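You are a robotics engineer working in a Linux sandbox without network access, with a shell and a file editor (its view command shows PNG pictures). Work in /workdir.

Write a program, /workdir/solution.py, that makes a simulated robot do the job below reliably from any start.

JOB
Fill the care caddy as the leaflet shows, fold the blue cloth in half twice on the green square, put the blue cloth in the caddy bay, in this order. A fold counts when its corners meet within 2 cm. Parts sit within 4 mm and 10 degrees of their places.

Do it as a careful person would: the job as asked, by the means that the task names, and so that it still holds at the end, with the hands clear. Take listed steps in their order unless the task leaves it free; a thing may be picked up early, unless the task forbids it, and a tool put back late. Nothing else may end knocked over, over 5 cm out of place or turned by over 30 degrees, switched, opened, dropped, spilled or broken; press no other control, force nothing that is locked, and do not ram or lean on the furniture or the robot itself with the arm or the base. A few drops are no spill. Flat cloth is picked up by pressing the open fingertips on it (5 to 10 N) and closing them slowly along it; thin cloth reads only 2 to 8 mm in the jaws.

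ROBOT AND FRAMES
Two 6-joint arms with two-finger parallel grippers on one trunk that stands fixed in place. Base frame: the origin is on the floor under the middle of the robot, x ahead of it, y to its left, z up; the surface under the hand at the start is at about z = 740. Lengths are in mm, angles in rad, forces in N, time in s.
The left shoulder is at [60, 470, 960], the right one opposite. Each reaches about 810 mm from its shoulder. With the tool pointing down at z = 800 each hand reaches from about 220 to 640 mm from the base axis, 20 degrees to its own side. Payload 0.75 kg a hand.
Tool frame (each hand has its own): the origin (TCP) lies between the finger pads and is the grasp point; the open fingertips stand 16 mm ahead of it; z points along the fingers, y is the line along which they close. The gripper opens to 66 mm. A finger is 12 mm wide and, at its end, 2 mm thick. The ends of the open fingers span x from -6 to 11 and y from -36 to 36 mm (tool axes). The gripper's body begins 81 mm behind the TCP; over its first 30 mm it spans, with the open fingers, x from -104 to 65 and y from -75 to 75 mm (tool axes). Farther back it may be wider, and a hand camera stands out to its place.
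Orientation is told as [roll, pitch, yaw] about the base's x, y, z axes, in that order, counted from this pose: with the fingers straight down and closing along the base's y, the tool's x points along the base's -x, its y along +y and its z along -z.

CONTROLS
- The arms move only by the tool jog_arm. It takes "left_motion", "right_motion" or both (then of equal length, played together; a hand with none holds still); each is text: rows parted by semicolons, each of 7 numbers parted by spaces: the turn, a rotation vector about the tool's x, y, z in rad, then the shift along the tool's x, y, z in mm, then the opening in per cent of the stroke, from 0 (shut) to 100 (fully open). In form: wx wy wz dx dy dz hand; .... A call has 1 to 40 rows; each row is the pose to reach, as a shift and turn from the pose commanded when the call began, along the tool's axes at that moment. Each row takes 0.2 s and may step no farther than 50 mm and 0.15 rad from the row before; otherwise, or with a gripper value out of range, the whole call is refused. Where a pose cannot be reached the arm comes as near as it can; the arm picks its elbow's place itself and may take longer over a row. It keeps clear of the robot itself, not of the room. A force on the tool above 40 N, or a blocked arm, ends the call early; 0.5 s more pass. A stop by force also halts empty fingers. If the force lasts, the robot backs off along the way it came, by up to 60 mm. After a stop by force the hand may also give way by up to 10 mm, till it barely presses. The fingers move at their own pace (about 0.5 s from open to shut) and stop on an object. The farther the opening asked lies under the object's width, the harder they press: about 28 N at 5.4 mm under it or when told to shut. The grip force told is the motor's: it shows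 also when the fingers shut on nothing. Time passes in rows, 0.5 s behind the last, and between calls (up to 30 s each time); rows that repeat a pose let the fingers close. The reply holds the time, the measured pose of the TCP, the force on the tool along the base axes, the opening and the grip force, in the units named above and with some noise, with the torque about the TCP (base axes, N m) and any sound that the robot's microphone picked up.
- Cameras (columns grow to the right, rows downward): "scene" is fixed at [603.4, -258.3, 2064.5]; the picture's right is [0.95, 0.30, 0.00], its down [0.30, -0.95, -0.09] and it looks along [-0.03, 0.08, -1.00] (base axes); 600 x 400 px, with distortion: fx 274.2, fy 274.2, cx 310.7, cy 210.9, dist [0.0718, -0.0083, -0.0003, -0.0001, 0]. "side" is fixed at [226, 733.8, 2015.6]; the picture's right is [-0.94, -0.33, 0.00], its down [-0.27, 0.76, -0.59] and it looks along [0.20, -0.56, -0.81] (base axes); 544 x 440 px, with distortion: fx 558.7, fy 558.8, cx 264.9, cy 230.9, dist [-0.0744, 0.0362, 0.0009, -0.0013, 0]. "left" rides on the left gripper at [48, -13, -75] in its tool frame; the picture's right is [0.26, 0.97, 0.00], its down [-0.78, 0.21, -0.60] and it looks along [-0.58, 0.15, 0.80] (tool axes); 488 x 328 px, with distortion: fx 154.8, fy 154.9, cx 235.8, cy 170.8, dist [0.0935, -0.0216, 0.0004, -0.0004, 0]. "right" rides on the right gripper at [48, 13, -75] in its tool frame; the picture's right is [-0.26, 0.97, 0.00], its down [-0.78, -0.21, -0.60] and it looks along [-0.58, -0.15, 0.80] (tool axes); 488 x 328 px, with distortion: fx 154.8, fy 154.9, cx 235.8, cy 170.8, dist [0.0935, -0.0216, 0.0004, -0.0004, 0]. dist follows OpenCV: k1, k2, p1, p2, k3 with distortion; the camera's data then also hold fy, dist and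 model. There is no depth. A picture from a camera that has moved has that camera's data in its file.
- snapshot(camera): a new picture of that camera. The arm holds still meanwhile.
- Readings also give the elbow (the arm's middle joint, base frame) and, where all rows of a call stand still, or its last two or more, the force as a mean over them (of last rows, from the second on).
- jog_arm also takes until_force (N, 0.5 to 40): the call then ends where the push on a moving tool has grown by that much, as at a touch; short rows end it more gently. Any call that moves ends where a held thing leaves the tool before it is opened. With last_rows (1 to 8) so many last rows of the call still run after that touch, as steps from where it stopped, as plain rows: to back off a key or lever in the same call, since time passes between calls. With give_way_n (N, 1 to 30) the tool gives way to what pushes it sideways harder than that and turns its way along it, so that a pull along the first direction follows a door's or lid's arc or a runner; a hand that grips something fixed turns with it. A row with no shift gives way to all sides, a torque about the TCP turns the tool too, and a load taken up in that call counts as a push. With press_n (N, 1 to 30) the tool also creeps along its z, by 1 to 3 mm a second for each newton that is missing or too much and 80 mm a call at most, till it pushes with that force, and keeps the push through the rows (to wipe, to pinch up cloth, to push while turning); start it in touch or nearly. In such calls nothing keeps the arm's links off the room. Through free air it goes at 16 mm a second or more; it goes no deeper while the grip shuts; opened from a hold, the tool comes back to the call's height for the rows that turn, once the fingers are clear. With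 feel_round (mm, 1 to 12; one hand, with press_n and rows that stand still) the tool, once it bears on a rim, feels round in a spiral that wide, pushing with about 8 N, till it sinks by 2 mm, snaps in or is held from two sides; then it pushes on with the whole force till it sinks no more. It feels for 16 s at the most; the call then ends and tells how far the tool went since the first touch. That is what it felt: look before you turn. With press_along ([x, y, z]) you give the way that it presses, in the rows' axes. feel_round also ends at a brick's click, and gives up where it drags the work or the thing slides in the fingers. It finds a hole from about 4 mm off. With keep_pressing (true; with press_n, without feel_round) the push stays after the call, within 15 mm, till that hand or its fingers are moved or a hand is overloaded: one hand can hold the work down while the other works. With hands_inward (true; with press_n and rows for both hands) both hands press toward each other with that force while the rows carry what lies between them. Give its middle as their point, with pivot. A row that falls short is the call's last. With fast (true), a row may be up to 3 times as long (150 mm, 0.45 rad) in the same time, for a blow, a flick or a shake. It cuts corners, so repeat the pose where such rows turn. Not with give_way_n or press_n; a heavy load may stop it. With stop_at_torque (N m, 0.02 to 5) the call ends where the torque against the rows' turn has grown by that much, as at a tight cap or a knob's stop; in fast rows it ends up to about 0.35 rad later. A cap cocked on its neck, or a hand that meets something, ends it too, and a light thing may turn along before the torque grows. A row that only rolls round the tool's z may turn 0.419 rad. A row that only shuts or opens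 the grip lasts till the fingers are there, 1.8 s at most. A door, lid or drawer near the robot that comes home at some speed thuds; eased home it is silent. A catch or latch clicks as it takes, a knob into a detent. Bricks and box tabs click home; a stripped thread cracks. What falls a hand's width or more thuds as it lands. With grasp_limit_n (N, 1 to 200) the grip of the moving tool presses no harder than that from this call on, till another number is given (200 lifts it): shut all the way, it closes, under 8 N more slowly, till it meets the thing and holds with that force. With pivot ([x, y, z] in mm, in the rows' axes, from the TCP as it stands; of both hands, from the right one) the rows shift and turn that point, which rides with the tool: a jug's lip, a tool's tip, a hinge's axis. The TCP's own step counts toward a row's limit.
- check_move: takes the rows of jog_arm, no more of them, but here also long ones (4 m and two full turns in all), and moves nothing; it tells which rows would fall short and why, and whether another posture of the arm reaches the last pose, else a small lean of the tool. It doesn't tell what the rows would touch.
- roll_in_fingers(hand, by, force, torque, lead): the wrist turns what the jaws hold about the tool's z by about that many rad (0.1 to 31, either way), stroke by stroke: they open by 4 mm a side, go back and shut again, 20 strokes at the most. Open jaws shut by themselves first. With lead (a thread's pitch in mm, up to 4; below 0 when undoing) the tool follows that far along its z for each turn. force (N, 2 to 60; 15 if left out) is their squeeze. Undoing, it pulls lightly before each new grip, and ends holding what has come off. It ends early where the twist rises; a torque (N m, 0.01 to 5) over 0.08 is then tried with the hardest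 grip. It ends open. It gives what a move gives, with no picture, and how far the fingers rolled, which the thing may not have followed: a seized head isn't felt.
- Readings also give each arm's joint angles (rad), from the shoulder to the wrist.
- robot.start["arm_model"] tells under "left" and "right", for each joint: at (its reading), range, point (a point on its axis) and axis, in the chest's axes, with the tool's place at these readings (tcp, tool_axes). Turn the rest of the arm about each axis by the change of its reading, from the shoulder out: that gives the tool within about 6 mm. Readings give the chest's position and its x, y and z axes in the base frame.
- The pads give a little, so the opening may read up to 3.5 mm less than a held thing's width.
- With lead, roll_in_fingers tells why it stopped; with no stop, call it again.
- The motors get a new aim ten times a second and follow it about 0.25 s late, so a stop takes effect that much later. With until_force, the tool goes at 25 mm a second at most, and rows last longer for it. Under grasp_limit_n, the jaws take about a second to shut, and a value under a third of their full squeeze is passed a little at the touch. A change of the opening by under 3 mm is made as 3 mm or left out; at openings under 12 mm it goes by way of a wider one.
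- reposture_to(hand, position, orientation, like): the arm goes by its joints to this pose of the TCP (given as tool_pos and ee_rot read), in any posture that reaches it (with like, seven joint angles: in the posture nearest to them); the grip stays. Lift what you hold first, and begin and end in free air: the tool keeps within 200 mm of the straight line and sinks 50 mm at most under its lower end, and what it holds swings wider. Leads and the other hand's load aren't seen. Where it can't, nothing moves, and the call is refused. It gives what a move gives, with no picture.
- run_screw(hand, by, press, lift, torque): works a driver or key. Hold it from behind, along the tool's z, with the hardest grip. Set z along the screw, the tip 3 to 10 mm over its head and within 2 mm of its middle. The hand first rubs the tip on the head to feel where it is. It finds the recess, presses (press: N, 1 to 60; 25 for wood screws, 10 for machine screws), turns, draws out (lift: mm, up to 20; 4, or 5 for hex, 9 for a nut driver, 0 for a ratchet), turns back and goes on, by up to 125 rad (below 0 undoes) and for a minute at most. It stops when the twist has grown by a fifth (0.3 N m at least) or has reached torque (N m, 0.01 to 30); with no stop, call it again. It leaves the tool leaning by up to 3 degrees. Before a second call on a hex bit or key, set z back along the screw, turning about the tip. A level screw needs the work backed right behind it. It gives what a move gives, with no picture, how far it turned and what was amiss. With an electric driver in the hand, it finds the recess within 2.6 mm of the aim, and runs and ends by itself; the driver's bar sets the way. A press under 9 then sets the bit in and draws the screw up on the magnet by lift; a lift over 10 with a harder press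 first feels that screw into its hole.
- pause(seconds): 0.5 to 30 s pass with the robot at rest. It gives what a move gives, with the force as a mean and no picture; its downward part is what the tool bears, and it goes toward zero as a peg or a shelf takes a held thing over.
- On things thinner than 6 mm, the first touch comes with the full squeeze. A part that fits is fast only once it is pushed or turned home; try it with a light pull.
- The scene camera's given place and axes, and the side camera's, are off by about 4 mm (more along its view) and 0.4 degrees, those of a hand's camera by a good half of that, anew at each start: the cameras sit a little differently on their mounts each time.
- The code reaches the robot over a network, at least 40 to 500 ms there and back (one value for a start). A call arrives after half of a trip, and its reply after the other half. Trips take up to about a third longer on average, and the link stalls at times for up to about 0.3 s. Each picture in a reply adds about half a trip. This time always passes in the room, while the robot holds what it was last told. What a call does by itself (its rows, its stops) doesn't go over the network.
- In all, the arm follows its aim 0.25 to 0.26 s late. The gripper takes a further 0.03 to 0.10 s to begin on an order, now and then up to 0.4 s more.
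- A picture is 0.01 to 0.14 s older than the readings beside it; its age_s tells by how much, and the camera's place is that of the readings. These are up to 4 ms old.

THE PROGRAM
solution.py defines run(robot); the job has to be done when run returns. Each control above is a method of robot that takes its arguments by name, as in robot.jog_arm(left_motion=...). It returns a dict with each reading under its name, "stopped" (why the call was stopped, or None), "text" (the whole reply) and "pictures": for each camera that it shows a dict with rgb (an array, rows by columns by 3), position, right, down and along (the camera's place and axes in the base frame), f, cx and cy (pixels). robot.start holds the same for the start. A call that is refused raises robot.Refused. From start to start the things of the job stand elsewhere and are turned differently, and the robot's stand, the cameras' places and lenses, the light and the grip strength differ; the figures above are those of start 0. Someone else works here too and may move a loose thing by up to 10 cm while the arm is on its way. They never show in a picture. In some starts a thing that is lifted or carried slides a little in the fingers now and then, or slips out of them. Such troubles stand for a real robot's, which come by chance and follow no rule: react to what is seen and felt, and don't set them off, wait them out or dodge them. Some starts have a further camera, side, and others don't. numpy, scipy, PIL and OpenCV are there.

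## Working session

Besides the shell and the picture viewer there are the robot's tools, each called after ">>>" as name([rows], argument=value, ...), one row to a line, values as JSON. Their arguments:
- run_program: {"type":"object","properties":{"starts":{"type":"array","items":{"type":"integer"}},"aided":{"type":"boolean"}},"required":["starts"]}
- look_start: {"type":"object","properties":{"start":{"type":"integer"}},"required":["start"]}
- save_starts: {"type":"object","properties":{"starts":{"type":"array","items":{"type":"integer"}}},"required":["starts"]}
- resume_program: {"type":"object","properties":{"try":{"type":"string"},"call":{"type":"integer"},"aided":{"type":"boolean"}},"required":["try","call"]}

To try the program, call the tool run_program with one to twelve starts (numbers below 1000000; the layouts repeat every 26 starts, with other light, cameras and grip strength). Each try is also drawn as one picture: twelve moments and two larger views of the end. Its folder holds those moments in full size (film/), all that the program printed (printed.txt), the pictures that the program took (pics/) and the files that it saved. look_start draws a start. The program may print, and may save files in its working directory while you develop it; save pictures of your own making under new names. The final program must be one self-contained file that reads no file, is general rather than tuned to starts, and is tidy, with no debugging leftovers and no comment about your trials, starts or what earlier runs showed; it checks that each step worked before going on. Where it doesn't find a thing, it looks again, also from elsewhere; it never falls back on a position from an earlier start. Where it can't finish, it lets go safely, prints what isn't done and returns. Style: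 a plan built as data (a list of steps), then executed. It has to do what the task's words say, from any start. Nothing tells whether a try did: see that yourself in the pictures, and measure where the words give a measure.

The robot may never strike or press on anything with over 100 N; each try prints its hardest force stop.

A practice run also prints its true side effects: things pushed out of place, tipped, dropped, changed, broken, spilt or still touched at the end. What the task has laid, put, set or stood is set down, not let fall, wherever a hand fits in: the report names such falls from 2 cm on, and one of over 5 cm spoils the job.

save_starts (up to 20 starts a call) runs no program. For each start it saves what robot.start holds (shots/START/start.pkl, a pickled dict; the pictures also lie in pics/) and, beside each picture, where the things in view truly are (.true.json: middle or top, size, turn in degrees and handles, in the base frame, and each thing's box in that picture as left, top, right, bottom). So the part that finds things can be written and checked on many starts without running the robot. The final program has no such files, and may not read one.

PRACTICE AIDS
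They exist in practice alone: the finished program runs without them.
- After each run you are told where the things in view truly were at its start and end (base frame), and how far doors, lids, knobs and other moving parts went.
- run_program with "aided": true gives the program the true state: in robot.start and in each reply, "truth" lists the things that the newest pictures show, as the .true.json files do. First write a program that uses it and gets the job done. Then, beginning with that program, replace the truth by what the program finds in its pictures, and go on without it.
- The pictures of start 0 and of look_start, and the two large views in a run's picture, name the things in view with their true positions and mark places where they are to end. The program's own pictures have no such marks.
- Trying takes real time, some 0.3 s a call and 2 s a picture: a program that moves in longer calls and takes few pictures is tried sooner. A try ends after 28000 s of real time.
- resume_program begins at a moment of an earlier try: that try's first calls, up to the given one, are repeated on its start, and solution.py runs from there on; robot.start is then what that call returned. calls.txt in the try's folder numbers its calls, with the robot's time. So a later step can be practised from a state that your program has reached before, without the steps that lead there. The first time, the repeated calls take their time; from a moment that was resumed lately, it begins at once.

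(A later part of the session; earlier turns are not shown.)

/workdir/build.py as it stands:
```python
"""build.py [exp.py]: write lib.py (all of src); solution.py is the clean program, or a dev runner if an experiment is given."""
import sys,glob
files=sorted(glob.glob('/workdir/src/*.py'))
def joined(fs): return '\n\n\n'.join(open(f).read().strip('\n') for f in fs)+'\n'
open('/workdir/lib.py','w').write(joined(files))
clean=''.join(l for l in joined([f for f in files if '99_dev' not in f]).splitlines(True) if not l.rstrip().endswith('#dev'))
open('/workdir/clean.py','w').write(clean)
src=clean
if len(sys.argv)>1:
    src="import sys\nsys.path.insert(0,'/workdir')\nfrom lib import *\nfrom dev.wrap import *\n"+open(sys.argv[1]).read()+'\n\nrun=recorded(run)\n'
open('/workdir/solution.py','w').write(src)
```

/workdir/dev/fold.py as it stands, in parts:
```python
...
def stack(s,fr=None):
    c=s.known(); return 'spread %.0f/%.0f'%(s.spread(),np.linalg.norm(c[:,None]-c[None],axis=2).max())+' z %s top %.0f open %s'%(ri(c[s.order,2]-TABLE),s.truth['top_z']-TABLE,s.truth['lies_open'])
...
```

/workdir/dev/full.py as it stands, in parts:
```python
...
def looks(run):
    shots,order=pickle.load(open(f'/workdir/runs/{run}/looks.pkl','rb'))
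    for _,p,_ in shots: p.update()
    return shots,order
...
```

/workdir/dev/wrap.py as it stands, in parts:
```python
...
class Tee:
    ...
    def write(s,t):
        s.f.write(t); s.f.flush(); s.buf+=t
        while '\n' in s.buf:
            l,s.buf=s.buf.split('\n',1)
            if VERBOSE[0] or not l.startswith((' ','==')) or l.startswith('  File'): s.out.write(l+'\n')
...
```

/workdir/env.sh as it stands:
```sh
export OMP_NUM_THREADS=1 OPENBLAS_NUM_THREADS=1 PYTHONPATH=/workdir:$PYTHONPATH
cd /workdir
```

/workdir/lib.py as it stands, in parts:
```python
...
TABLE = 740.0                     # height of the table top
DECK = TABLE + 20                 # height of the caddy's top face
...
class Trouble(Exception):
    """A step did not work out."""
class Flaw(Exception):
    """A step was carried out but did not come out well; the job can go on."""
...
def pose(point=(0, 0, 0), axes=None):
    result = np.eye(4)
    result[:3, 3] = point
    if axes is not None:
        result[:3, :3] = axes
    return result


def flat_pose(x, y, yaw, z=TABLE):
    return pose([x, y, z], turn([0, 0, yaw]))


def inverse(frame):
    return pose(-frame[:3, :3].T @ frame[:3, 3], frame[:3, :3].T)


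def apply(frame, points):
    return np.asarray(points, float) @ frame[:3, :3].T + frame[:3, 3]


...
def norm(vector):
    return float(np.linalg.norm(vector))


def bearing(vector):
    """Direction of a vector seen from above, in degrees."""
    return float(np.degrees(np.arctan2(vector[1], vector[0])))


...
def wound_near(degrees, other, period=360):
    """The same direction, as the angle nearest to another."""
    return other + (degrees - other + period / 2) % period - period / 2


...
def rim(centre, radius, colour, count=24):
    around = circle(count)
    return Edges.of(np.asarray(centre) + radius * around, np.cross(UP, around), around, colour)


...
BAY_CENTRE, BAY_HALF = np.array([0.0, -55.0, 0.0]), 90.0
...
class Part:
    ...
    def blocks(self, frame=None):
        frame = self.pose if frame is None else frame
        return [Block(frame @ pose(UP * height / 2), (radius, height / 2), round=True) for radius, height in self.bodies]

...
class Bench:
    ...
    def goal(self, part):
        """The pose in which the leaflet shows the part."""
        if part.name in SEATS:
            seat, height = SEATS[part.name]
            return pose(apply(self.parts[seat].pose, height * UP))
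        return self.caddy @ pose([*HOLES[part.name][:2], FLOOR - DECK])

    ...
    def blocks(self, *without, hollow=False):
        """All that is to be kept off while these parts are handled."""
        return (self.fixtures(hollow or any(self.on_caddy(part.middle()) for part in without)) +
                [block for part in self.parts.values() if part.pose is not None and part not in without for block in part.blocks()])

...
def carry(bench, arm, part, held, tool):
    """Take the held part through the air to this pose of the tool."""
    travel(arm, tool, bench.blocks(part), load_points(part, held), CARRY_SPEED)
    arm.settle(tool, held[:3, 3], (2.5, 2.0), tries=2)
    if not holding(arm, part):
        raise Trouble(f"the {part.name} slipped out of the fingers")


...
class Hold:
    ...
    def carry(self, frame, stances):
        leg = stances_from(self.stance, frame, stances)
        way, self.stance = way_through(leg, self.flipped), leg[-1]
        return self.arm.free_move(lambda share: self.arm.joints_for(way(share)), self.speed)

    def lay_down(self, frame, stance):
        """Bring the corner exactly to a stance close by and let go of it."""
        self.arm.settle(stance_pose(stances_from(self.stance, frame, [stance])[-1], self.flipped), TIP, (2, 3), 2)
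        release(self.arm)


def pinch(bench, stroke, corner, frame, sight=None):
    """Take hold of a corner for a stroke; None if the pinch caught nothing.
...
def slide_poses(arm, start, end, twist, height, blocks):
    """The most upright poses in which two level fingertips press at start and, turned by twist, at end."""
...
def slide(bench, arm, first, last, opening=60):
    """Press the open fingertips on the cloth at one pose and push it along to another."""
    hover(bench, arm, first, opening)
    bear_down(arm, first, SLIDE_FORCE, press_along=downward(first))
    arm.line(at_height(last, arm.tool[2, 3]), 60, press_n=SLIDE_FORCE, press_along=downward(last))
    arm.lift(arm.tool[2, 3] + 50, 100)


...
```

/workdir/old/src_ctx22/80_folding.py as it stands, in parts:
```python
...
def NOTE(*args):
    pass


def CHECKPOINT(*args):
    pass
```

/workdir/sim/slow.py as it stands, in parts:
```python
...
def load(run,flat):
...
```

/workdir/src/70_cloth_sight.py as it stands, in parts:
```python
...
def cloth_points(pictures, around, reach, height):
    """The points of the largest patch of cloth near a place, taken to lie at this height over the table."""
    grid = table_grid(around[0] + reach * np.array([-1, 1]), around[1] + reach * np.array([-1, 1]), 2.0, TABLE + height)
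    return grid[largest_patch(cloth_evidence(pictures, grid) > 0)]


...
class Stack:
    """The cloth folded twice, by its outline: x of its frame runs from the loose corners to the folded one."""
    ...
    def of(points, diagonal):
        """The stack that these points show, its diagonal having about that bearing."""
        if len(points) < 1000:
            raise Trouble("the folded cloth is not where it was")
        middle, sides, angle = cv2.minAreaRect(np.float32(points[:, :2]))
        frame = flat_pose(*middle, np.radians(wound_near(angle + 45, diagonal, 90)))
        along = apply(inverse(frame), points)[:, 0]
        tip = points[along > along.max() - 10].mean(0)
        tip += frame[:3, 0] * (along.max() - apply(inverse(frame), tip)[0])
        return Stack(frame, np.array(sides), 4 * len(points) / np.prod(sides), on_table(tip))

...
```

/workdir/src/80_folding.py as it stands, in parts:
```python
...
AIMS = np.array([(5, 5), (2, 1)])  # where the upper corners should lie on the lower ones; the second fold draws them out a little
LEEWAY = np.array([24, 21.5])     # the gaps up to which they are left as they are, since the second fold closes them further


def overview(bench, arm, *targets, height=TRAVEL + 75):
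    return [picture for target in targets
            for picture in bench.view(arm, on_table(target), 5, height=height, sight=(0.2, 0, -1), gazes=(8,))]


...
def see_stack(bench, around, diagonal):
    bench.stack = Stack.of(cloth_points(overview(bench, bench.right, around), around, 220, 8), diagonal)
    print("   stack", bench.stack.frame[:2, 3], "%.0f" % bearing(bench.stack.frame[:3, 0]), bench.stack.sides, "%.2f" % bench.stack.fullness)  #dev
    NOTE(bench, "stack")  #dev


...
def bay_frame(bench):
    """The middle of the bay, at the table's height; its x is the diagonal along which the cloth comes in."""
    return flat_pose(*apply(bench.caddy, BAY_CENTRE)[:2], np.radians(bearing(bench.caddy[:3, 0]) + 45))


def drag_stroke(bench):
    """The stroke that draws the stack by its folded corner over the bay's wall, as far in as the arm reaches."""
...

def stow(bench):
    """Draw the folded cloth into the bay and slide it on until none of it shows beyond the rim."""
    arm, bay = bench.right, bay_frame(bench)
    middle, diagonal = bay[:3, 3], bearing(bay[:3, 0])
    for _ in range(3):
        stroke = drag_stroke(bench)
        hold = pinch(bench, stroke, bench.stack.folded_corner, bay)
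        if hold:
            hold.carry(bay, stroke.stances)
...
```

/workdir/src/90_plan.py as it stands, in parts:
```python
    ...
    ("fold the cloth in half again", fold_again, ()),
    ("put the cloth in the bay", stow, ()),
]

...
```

```bash
cd /workdir && . ./env.sh; for s in 1539 1541 1542 1558 1516 1532; do echo == $s; grep -E "R (nudge|walls|stack)|shove|   stack" runs/129_start$s/full.txt | cut -c1-170 | tail -14; done; cat src/55_bench.py | sed -n 1,123p
```

```text
== 1539
   shove left 9 [29.1 23.   0. ] 1.104649412138052
   stack [11.1  1.8  0. ] 4 [144.3 160. ] [90.1 90.1 88. ]
  R stack spread 14/18 DCAB [[6,-4,10],[0,7,5],[-2,0,21],[0,-7,6]] top 29 open 0.28 from bay [-8,-6]
  R stack spread 14/18 DCAB [[6,-4,10],[0,7,5],[-2,0,21],[0,-7,6]] top 29 open 0.28 from bay [-8,-6]
  R walls [[22,27],[16,38],[14,31],[16,24]] caddy [2,-3]
  R nudge 68 left lean 9 [-10,-20] twist 3 [146,157]
  R stack spread 13/16 DCAB [[6,-4,10],[0,6,5],[-2,0,20],[0,-6,6]] top 29 open 0.27 from bay [-14,-22]
  R walls [[18,9],[12,19],[10,13],[12,6]] caddy [2,-3]
  R nudge 60 left lean 9 [-13,-11] twist 0 [154,148]
  R stack spread 12/18 DCAB [[8,-4,13],[0,6,5],[-4,-4,20],[0,-6,6]] top 29 open 0.27 from bay [-16,-28]
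  R walls [[17,2],[9,11],[6,2],[10,0]] caddy [2,-3]
  R nudge 52 left lean 12 [-19,-13] twist 0 [142,152]
  R stack spread 8/14 DCAB [[4,-2,11],[-2,3,5],[-4,-3,18],[2,-3,5]] top 31 open 0.26 from bay [-19,-29]
  R walls [[14,1],[8,6],[6,0],[12,0]] caddy [2,-3]
== 1541
   shove left 21 [7. 7. 0.] -0.05717134655167655
   stack [1. 3. 0.] -0 [170. 154.] [86.1 86.  86. ]
  R stack spread 18/25 DCAB [[9,-8,10],[2,9,5],[-5,-5,25],[-2,-9,5]] top 33 open 0.31 from bay [2,-2]
  R stack spread 18/25 DCAB [[9,-8,10],[2,9,5],[-5,-5,25],[-2,-9,5]] top 33 open 0.31 from bay [2,-2]
  R walls [[36,25],[29,42],[22,28],[25,24]] caddy [2,-2]
  R nudge 68 left lean 21 [-21,-22] twist -0 [154,168]
  R stack spread 19/25 DCAB [[8,-8,11],[2,10,5],[-1,-4,26],[-2,-10,5]] top 32 open 0.28 from bay [-9,-22]
  R walls [[24,3],[18,21],[15,8],[14,2]] caddy [2,-2]
  R nudge 60 left lean 21 [-19,-7] twist -0 [162,150]
  R stack spread 17/23 DCAB [[8,-8,12],[2,8,5],[4,0,26],[-2,-8,5]] top 31 open 0.27 from bay [-13,-23]
  R walls [[20,1],[14,17],[16,8],[11,0]] caddy [2,-2]
  R nudge 52 left lean 21 [-24,-14] twist -0 [148,156]
  R stack spread 12/21 DCAB [[3,-6,12],[0,6,5],[2,1,25],[0,-6,5]] top 30 open 0.27 from bay [-15,-25]
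  R walls [[16,0],[13,12],[15,7],[13,0]] caddy [2,-2]
== 1542
   shove left 15 [59.  72.8  0. ] 1.9724328870577708
   stack [12. 16.  0.] -1 [148. 156.] [90.5 90.5 89.9]
  R stack spread 18/19 DCAB [[9,-9,13],[-3,4,5],[-1,6,17],[3,-4,6]] top 37 open 0.28 from bay [-15,-20]
  R stack spread 18/19 DCAB [[9,-9,13],[-3,4,5],[-1,6,17],[3,-4,6]] top 37 open 0.28 from bay [-15,-20]
  R walls [[25,5],[13,18],[15,20],[19,10]] caddy [-4,-2]
  R nudge 68 left lean 12 [-10,-5] twist 1 [149,157]
  R stack spread 14/16 DCAB [[6,-7,12],[-3,4,5],[0,6,17],[3,-4,6]] top 36 open 0.27 from bay [-19,-23]
  R walls [[17,5],[8,16],[11,18],[14,8]] caddy [-4,-2]
  R nudge 60 left lean 12 [-14,-11] twist -1 [148,154]
  R stack spread 15/19 DCAB [[7,-7,17],[-3,4,5],[0,6,19],[3,-4,6]] top 35 open 0.25 from bay [-25,-27]
  R walls [[11,0],[1,11],[4,13],[7,3]] caddy [-4,-2]
  R nudge 52 left lean 12 [-18,-15] twist -1 [146,148]
  R stack spread 14/21 DCAB [[4,-6,23],[-4,1,5],[-2,7,19],[4,-1,7]] top 36 open 0.26 from bay [-27,-31]
  R walls [[9,-5],[2,2],[3,8],[9,0]] caddy [-4,-2]
== 1558
   shove left 12 [16.5 20.9  0. ] -3.4127961277756143
   stack [5.2 8.  0. ] -4 [151.8 148.1] [82.4 82.4 80.3]
  R stack spread 23/24 DCAB [[-13,16,11],[0,0,5],[7,5,18],[0,0,7]] top 34 open 0.28 from bay [-5,-11]
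  R stack spread 23/24 DCAB [[-13,16,11],[0,0,5],[7,5,18],[0,0,7]] top 34 open 0.28 from bay [-5,-11]
  R walls [[14,26],[27,10],[34,15],[27,10]] caddy [-3,0]
  R nudge 68 left lean 12 [-19,-13] twist -4 [152,149]
  R stack spread 23/24 DCAB [[-12,17,11],[0,0,5],[6,4,18],[0,0,7]] top 34 open 0.28 from bay [-15,-21]
  R walls [[0,22],[13,5],[19,9],[12,5]] caddy [-3,0]
  R nudge 60 left lean 12 [-17,-10] twist -1 [148,152]
  R stack spread 19/21 DCAB [[-8,16,10],[0,0,5],[8,4,19],[0,0,7]] top 34 open 0.27 from bay [-19,-22]
  R walls [[0,16],[8,0],[15,4],[7,0]] caddy [-3,0]
  R nudge 52 left lean 12 [-19,-16] twist -1 [144,146]
  R stack spread 15/17 DCAB [[-8,8,10],[0,0,5],[4,0,18],[0,0,7]] top 31 open 0.26 from bay [-23,-21]
  R walls [[0,8],[9,0],[13,1],[8,1]] caddy [-3,0]
== 1516
   shove left 15 [40.3 35.4  0. ] -7.402380640096716
   stack [9.8 4.8 0. ] 6 [149.9 155.1] [91.6 91.5 89.5]
  R stack spread 27/30 DCAB [[-15,12,20],[-8,2,5],[-7,-4,8],[8,-2,6]] top 29 open 0.28 from bay [-11,-8]
  R stack spread 27/30 DCAB [[-15,12,20],[-8,2,5],[-7,-4,8],[8,-2,6]] top 29 open 0.28 from bay [-11,-8]
  R walls [[0,36],[7,27],[8,21],[23,22]] caddy [-4,-3]
  R nudge 68 left lean 12 [-14,-18] twist 7 [151,156]
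  R stack spread 24/24 DCAB [[-14,8,5],[-8,2,5],[-8,-2,7],[8,-2,6]] top 29 open 0.27 from bay [-19,-24]
  R walls [[0,9],[5,3],[6,0],[22,0]] caddy [-4,-3]
  R nudge 60 left lean 15 [-14,-10] twist 0 [146,151]
  R stack spread 18/18 DCAB [[-10,4,5],[-8,0,5],[-7,0,7],[8,0,6]] top 30 open 0.26 from bay [-24,-25]
  R walls [[0,4],[2,0],[3,0],[18,0]] caddy [-4,-3]
  R nudge 52 left lean 12 [-18,-16] twist -1 [144,146]
  R stack spread 20/20 DCAB [[-11,3,5],[-9,0,5],[-8,0,6],[9,0,6]] top 30 open 0.26 from bay [-25,-26]
  R walls [[0,3],[2,0],[3,0],[20,0]] caddy [-4,-3]
== 1532
   shove left 12 [ 7.3 11.7  0. ] -3.1656457363912196
   stack [8.8 2.8 0. ] -7 [166.3 150.8] [90.2 90.2 88.2]
  R stack spread 34/36 DCAB [[-23,16,17],[7,1,5],[-1,-4,15],[-7,-1,5]] top 32 open 0.27 from bay [-8,-8]
  R stack spread 34/36 DCAB [[-23,16,17],[7,1,5],[-1,-4,15],[-7,-1,5]] top 32 open 0.27 from bay [-8,-8]
  R walls [[7,31],[37,16],[29,11],[23,14]] caddy [-1,0]
  R nudge 68 left lean 12 [-13,-16] twist -7 [166,150]
  R stack spread 30/37 DCAB [[-14,21,27],[7,0,5],[-2,-4,16],[-7,0,6]] top 35 open 0.26 from bay [-18,-17]
  R walls [[0,34],[21,13],[12,9],[7,13]] caddy [-1,0]
  R nudge 60 left lean 12 [-13,-17] twist -0 [156,150]
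  R stack spread 25/34 DCAB [[-8,20,28],[7,0,5],[-1,0,17],[-7,0,7]] top 34 open 0.26 from bay [-23,-30]
  R walls [[0,21],[15,1],[7,0],[1,0]] caddy [-1,0]
  R nudge 52 left lean 12 [-17,-13] twist -0 [146,150]
  R stack spread 26/35 DCAB [[-9,20,29],[7,0,5],[0,0,20],[-7,0,6]] top 34 open 0.26 from bay [-23,-31]
  R walls [[0,20],[16,0],[9,0],[2,0]] caddy [-1,0]
# ---------------------------------------------------------------- what is known about the bench

SEATS = {"lid": ("tub", 40.0), "cap": ("bottle", 70.0)}      # what they go on, and the height of their foot on it
LEAST_SCORE = {"cap": 0.68, "tub": 0.33, "bottle": 0.36}     # the agreement from which a part counts as found
# The caddy's floor, deck and walls as middle and half size; the first two leave room for fingertips to come down on them.
HOLLOW_CADDY = [((0, 0, -26), (95, 150, 5)), ((0, 92.5, -15), (95, 57.5, 10)), ((0, -147.5, -10), (95, 2.5, 10)),
                ((-92.5, -55, -10), (2.5, 95, 10)), ((92.5, -55, -10), (2.5, 95, 10))]


class Bench:
    """The arms and the things on the table, as last seen."""

    def __init__(self, robot):
        self.robot = robot
        self.left, self.right = self.arms = Arm(robot, "left"), Arm(robot, "right")
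        self.parts = make_parts()
        self.caddy = self.square = self.leaflet = self.cloth = self.stack = self.busy = None

    def calibrate(self):
        calibration = calibrate(self.robot, self.left, self.right)
        self.caddy, self.square = calibration.caddy, calibration.square
        self.leaflet = leaflet_block(self.caddy)

    def use(self, arm):
        """Give the table to this arm."""
        if self.busy not in (None, arm):
            park(self.busy)
        self.busy = arm

    def goal(self, part):
        """The pose in which the leaflet shows the part."""
        if part.name in SEATS:
            seat, height = SEATS[part.name]
            return pose(apply(self.parts[seat].pose, height * UP))
        return self.caddy @ pose([*HOLES[part.name][:2], FLOOR - DECK])

    def sight_caddy(self, picture):
        """The caddy's pose as this picture shows it; what is in the caddy is kept in step with it."""
        seen, share = fit(caddy_edges, self.caddy, [picture], (3, 3, 2, 0.3, 0.3, 0.7), (5, 3.5, 2.5, 1.5))
        print("   caddy %.2f" % share, (seen - self.caddy)[:3, 3], np.degrees(turn_vector(seen @ inverse(self.caddy))))  #dev
        if share < 0.25:
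            return self.caddy
        change = flat_pose(*seen[:2, 3], np.radians(bearing(seen[:3, 0])), DECK) @ inverse(self.caddy)
        self.caddy = change @ self.caddy
        for part in self.parts.values():
            part.pose = change @ part.pose if part.home else part.pose
        return seen

    def loose(self):
        return [part for part in self.parts.values() if not part.home]

    def fixtures(self, hollow=False):
        boxes = HOLLOW_CADDY if hollow else [((0, 0, -10), (*CADDY_HALF, 10))]
        return ROBOT_BLOCKS + [self.leaflet] + [Block(self.caddy @ pose(middle), half) for middle, half in boxes]

    def on_caddy(self, points):
        return np.all(np.abs(apply(inverse(self.caddy), points)[..., :2]) < CADDY_HALF, -1)

    def blocks(self, *without, hollow=False):
        """All that is to be kept off while these parts are handled."""
        return (self.fixtures(hollow or any(self.on_caddy(part.middle()) for part in without)) +
                [block for part in self.parts.values() if part.pose is not None and part not in without for block in part.blocks()])

    def grid(self, part):
        """Where a loose part is looked for: on the table and, if it may have been dropped, on the caddy too."""
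        x, y = self.caddy[:2, 3]
        grid = table_grid((x - 252, x + 130), (y - 640, y + 190), 3, TABLE)
        if part.mishaps:
            grid[self.on_caddy(grid), 2] = DECK
            grid[np.all(np.abs(apply(inverse(self.caddy), grid) - BAY_CENTRE)[..., :2] < BAY_HALF, -1), 2] = FLOOR
        return grid

    def view(self, arm, target, opening=STROKE, **options):
        """A picture of the target, if this arm can get one."""
        tool = best_view(arm, target, self.fixtures(), **options)
        if tool is None:
            return []
        self.use(arm)
        rise(arm)
        arm.opening = opening
        arm.swing(tool)
        return [arm.look()]

    def find(self, part, pictures):
        """The part's pose, if these pictures show it where nothing else is."""
        taken = self.fixtures(bool(part.mishaps)) + [block for other in self.parts.values() if other.home for block in other.blocks()]
        for score, frame in search(part, pictures, self.grid(part)):
            if score > LEAST_SCORE.get(part.name, 0.5) and clearance(part.middle(frame), taken) > 0:
                return frame
        return None

    def survey(self, wanted):
        """Find the loose parts anew; look on from elsewhere while the wanted one does not show."""
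        rounds = ([(-150, -340), (-150, -220), (-150, -100), (-150, 10), (-150, 110)] + [(-20, 60), (-20, -60)] * bool(wanted.mishaps),
                  [(-110, -540), (-60, -430), (-70, -280), (-80, -140), (-190, -40), (-190, 70)])
        pictures = []
        for part in self.loose():
            part.pose = None
        for spots, height, lean in zip(rounds, (TRAVEL + 85, TRAVEL + 20), (0.3, 0.1)):
            for x, y in spots:
                spot = apply(self.caddy, [x, y, TABLE - DECK])
                pictures += self.view(self.right if spot[1] < -30 else self.left, spot,
                                      height=height, sight=(lean, 0, -1), gazes=(8,))
            for part in self.loose():
                part.pose = self.find(part, pictures)
            if wanted.pose is not None:
                break
        for part in self.loose():
            if part.pose is not None and not part.upright:
                self.orient(part, pictures)

    def orient(self, part, pictures):
        """Make sure which end of a lying part is which, from views along its axis if need be."""
        for arm, end in itertools.product(sorted(self.arms, key=lambda arm: arm.sign * part.pose[1, 3]), (-1, 1)):
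            if abs(right_way_round(part, part.pose, pictures)) > 0.6:
                break
            sight = end * part.pose[:3, 2] * (1.1 if part.name == "cap" else 0.3) - UP
            pictures = pictures + self.view(arm, part.middle(), height=TRAVEL - 20, sight=sight, gazes=(5, 20, 35))
            part.pose, _ = fit(part.edges, part.pose, pictures[-1:], resting_spread(part.pose, 3), (4, 2.5, 1.5))
        if right_way_round(part, part.pose, pictures) < 0:
            part.pose = end_for_end(part, part.pose)
```

```bash
cd /workdir && . ./env.sh; python - <<'EOF'
from dev.sub import *
p='src/80_folding.py'
s=open(p).read()
a=s.index('def stow(bench):')
s=s[:a]+'''def see_in_bay(bench):
    """Find the stack at the bay; tells whether all of it lies within the rim."""
    bay = bay_frame(bench)
    pictures = overview(bench, bench.busy, bay[:3, 3], apply(bay, [-90, 0, 0]))
    bench.stack = Stack.of(cloth_points(pictures, bay[:3, 3], 260, 14), bearing(bay[:3, 0]))
    outline = apply(inverse(bench.caddy), cloth_points(pictures, bay[:3, 3], 260, DECK - TABLE)) - BAY_CENTRE
    print("   stack", bay[:3, 3] - bench.stack.frame[:3, 3], bench.stack.sides, np.sort(np.abs(outline[:, :2]).max(1))[[-1, -5, -20]])  #dev
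    NOTE(bench, "stack")  #dev
    return np.sum(np.abs(outline[:, :2]).max(1) > BAY_HALF + 2) < 5


def shove(bench, goal, leads, opening):
    """Slide the stack to a pose, pressing on the first of these places along its diagonal that an arm reaches."""
    frame = bench.stack.frame
    twist = bearing(goal[:3, 0]) - bearing(frame[:3, 0])
    for lead in leads:
        ends = apply(frame, [lead, 0, 0]), apply(goal, [lead, 0, 0])
        ways = {arm: slide_poses(arm, *ends, twist, 30, bench.blocks(hollow=True)) for arm in bench.arms}
        if any(ways.values()):
            arm = min(filter(ways.get, ways), key=lambda option: ways[option][0] + 15 * (option is not bench.busy))
            print("   shove", arm.name, ways[arm][0], lead, goal[:3, 3] - frame[:3, 3], twist)  #dev
            return slide(bench, arm, *ways[arm][1], opening)


def draw_into_bay(bench):
    """Draw the folded cloth into the bay and slide it on until none of it shows beyond the rim."""
    bay = bay_frame(bench)
    for _ in range(3):
        stroke = drag_stroke(bench)
        hold = pinch(bench, stroke, bench.stack.folded_corner, bay)
        if hold:
            hold.carry(bay, stroke.stances)
            hold.lay_down(bay, stroke.stances[-1])
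            break
        see_stack(bench, bench.stack.frame[:3, 3], bearing(bench.stack.frame[:3, 0]))
    CHECKPOINT(bench, "dragged")  #dev
    for _ in range(6):
        within = see_in_bay(bench)
        way = norm(bay[:3, 3] - bench.stack.frame[:3, 3])
        if within and way < 22:
            return
        shove(bench, bay, min(10 + way / 2, 40) - np.arange(0, 61, 12), 60)
    raise Trouble("the cloth does not slide into the bay")


def square_up(bench):
    """Nudge the stack's loose edges against two walls of the bay, which brings its corners together."""
    for distance in NUDGES:
        shove(bench, bay_frame(bench) @ pose([(distance - BAY_HALF) * np.sqrt(2), 0, 0]), (-20, -10, 0), 30)
        within = see_in_bay(bench)
    if not within:
        raise Flaw("the cloth stands out over the bay's rim")
'''
s=s.replace('''since the second fold closes them further
''','''since the second fold closes them further
NUDGES = (68, 60, 52)             # how near to the bay's walls the stack's middle is pushed; it springs back each time
''')
open(p,'w').write(s)
sub('src/90_plan.py','''    ("put the cloth in the bay", stow, ()),
''','''    ("put the cloth in the bay", draw_into_bay, ()),
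    ("square up the cloth in the bay", square_up, ()),
''')
sub('src/70_cloth_sight.py','''        middle, sides, angle = cv2.minAreaRect(np.float32(points[:, :2]))
        frame = flat_pose(*middle, np.radians(wound_near(angle + 45, diagonal, 90)))''','''        _, sides, angle = cv2.minAreaRect(np.float32(points[:, :2]))
        frame = flat_pose(*points[:, :2].mean(0), np.radians(wound_near(angle + 45, diagonal, 90)))''')
EOF
for s in 1513 1515 1516 1532 1539 1541 1542 1558 1565 1567; do grep -E "R (walls)" runs/129_start$s/full.txt | tail -1; done; grep -n "def cloth_points" -A14 src/70_cloth_sight.py; grep -n "BAY_HALF\b.*=\|BAY_CENTRE.*=" src/*.py | head
```

```text
  R walls [[16,7],[15,2],[15,6],[8,0]] caddy [0,-3]
  R walls [[16,5],[12,2],[16,4],[12,0]] caddy [1,-1]
  R walls [[0,3],[2,0],[3,0],[20,0]] caddy [-4,-3]
  R walls [[0,20],[16,0],[9,0],[2,0]] caddy [-1,0]
  R walls [[14,1],[8,6],[6,0],[12,0]] caddy [2,-3]
  R walls [[16,0],[13,12],[15,7],[13,0]] caddy [2,-2]
  R walls [[9,-5],[2,2],[3,8],[9,0]] caddy [-4,-2]
  R walls [[0,8],[9,0],[13,1],[8,1]] caddy [-3,0]
  R walls [[-1,-2],[11,1],[9,0],[22,0]] caddy [-1,-3]
  R walls [[0,4],[4,0],[18,0],[23,0]] caddy [2,-2]
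52:def cloth_points(pictures, around, reach, height):
53-    """The points of the largest patch of cloth near a place, taken to lie at this height over the table."""
54-    grid = table_grid(around[0] + reach * np.array([-1, 1]), around[1] + reach * np.array([-1, 1]), 2.0, TABLE + height)
55-    return grid[largest_patch(cloth_evidence(pictures, grid) > 0)]
56-
57-
58-def fit_corner(frame, pictures, length, doubt):
59-    """The frame of a corner near this one, with the cloth towards x and y, and the share of its edges that show there."""
60-    places = np.arange(6, length, 4.0)[:, None]
61-    edges = Edges.join([Edges.of(places * along, along, -inward, "blue") for along, inward in (np.eye(3)[:2], np.eye(3)[1::-1])])
62-    return fit(lambda eye: edges, frame, pictures, (doubt, doubt, 0, 0, 0, 4), (10, 6, 4, 2.5, 1.5))
63-
64-
65-def outermost(picture, frame):
66-    """The point of the cloth that juts out farthest near a corner's frame; None if that is hidden."""
src/40_calibration.py:8:BAY_CENTRE, BAY_HALF = np.array([0.0, -55.0, 0.0]), 90.0
src/55_bench.py:70:            grid[np.all(np.abs(apply(inverse(self.caddy), grid) - BAY_CENTRE)[..., :2] < BAY_HALF, -1), 2] = FLOOR
```

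```bash
cd /workdir && . ./env.sh; python build.py && cat > /tmp/w.py <<'EOF'
from dev.full import *
import re
for s in (1513,1515,1516,1532,1539,1541,1542,1558,1565,1567):
    d=f'/workdir/runs/129_start{s}'
    ck=sorted(glob.glob(d+'/ck_*.pkl'))[-1]
    o=pickle.load(open(ck,'rb'))
    while not isinstance(o,Bench):
        o=[x for x in (o.values() if isinstance(o,dict) else o) if isinstance(x,(Bench,tuple,dict))][0]
    b=o; shots,order=looks(f'129_start{s}'); bay=bay_frame(b); out=[]
    for k in (-8,-6,-4,-2):
        pics=[p for _,p,_ in shots[k:(k+2) or None]]
        outline = apply(inverse(b.caddy), cloth_points(pics, bay[:3, 3], 260, DECK - TABLE)) - BAY_CENTRE
        m=np.abs(outline[:, :2]).max(1); out.append((int((m>92).sum()),js(np.sort(m)[[-1,-5,-20]])))
    print(s,out)
EOF
python /tmp/w.py
```

```text
1513 [(0, '[90,90,88]'), (34, '[92,92,92]'), (45, '[94,92,92]'), (40, '[94,92,92]')]
1515 [(0, '[90,88,88]'), (21, '[92,92,92]'), (36, '[96,94,92]'), (43, '[96,96,94]')]
1516 [(0, '[92,92,90]'), (2, '[93,92,91]'), (51, '[94,94,92]'), (46, '[94,94,92]')]
1532 [(0, '[90,90,88]'), (24, '[92,92,92]'), (33, '[94,92,92]'), (59, '[94,94,92]')]
1539 [(0, '[90,90,88]'), (33, '[94,94,92]'), (61, '[94,94,92]'), (67, '[94,94,92]')]
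1541 [(0, '[88,86,86]'), (32, '[94,94,92]'), (35, '[94,94,92]'), (29, '[94,94,92]')]
1542 [(0, '[91,90,90]'), (14, '[93,92,92]'), (27, '[93,93,92]'), (70, '[95,95,93]')]
1558 [(0, '[84,84,81]'), (1, '[92,92,90]'), (19, '[93,93,92]'), (22, '[94,93,92]')]
1565 [(0, '[86,84,84]'), (33, '[94,92,92]'), (37, '[94,92,92]'), (85, '[94,94,94]')]
1567 [(0, '[88,88,86]'), (5, '[92,92,90]'), (56, '[94,92,92]'), (86, '[94,94,92]')]
```

```bash
cd /workdir && . ./env.sh; python - <<'EOF'
from dev.sub import *
p='src/80_folding.py'
sub(p,'"""Find the stack at the bay; tells whether all of it lies within the rim."""','"""Find the stack at the bay; tells by how much it seems to reach over the rim."""')
sub(p,'return np.sum(np.abs(outline[:, :2]).max(1) > BAY_HALF + 2) < 5','return np.sort(np.abs(outline[:, :2]).max(1))[-5] - BAY_HALF')
sub(p,'''        within = see_in_bay(bench)
        way''','''        overhang = see_in_bay(bench)
        way''')
sub(p,'if within and way < 22','if overhang <= 2 and way < 22')
sub(p,'''        within = see_in_bay(bench)
    if not within:''','''        overhang = see_in_bay(bench)
    if overhang > 8:''')
EOF
python build.py && python -c "import solution" && grep -c "#dev" solution.py
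```

```text
0
```

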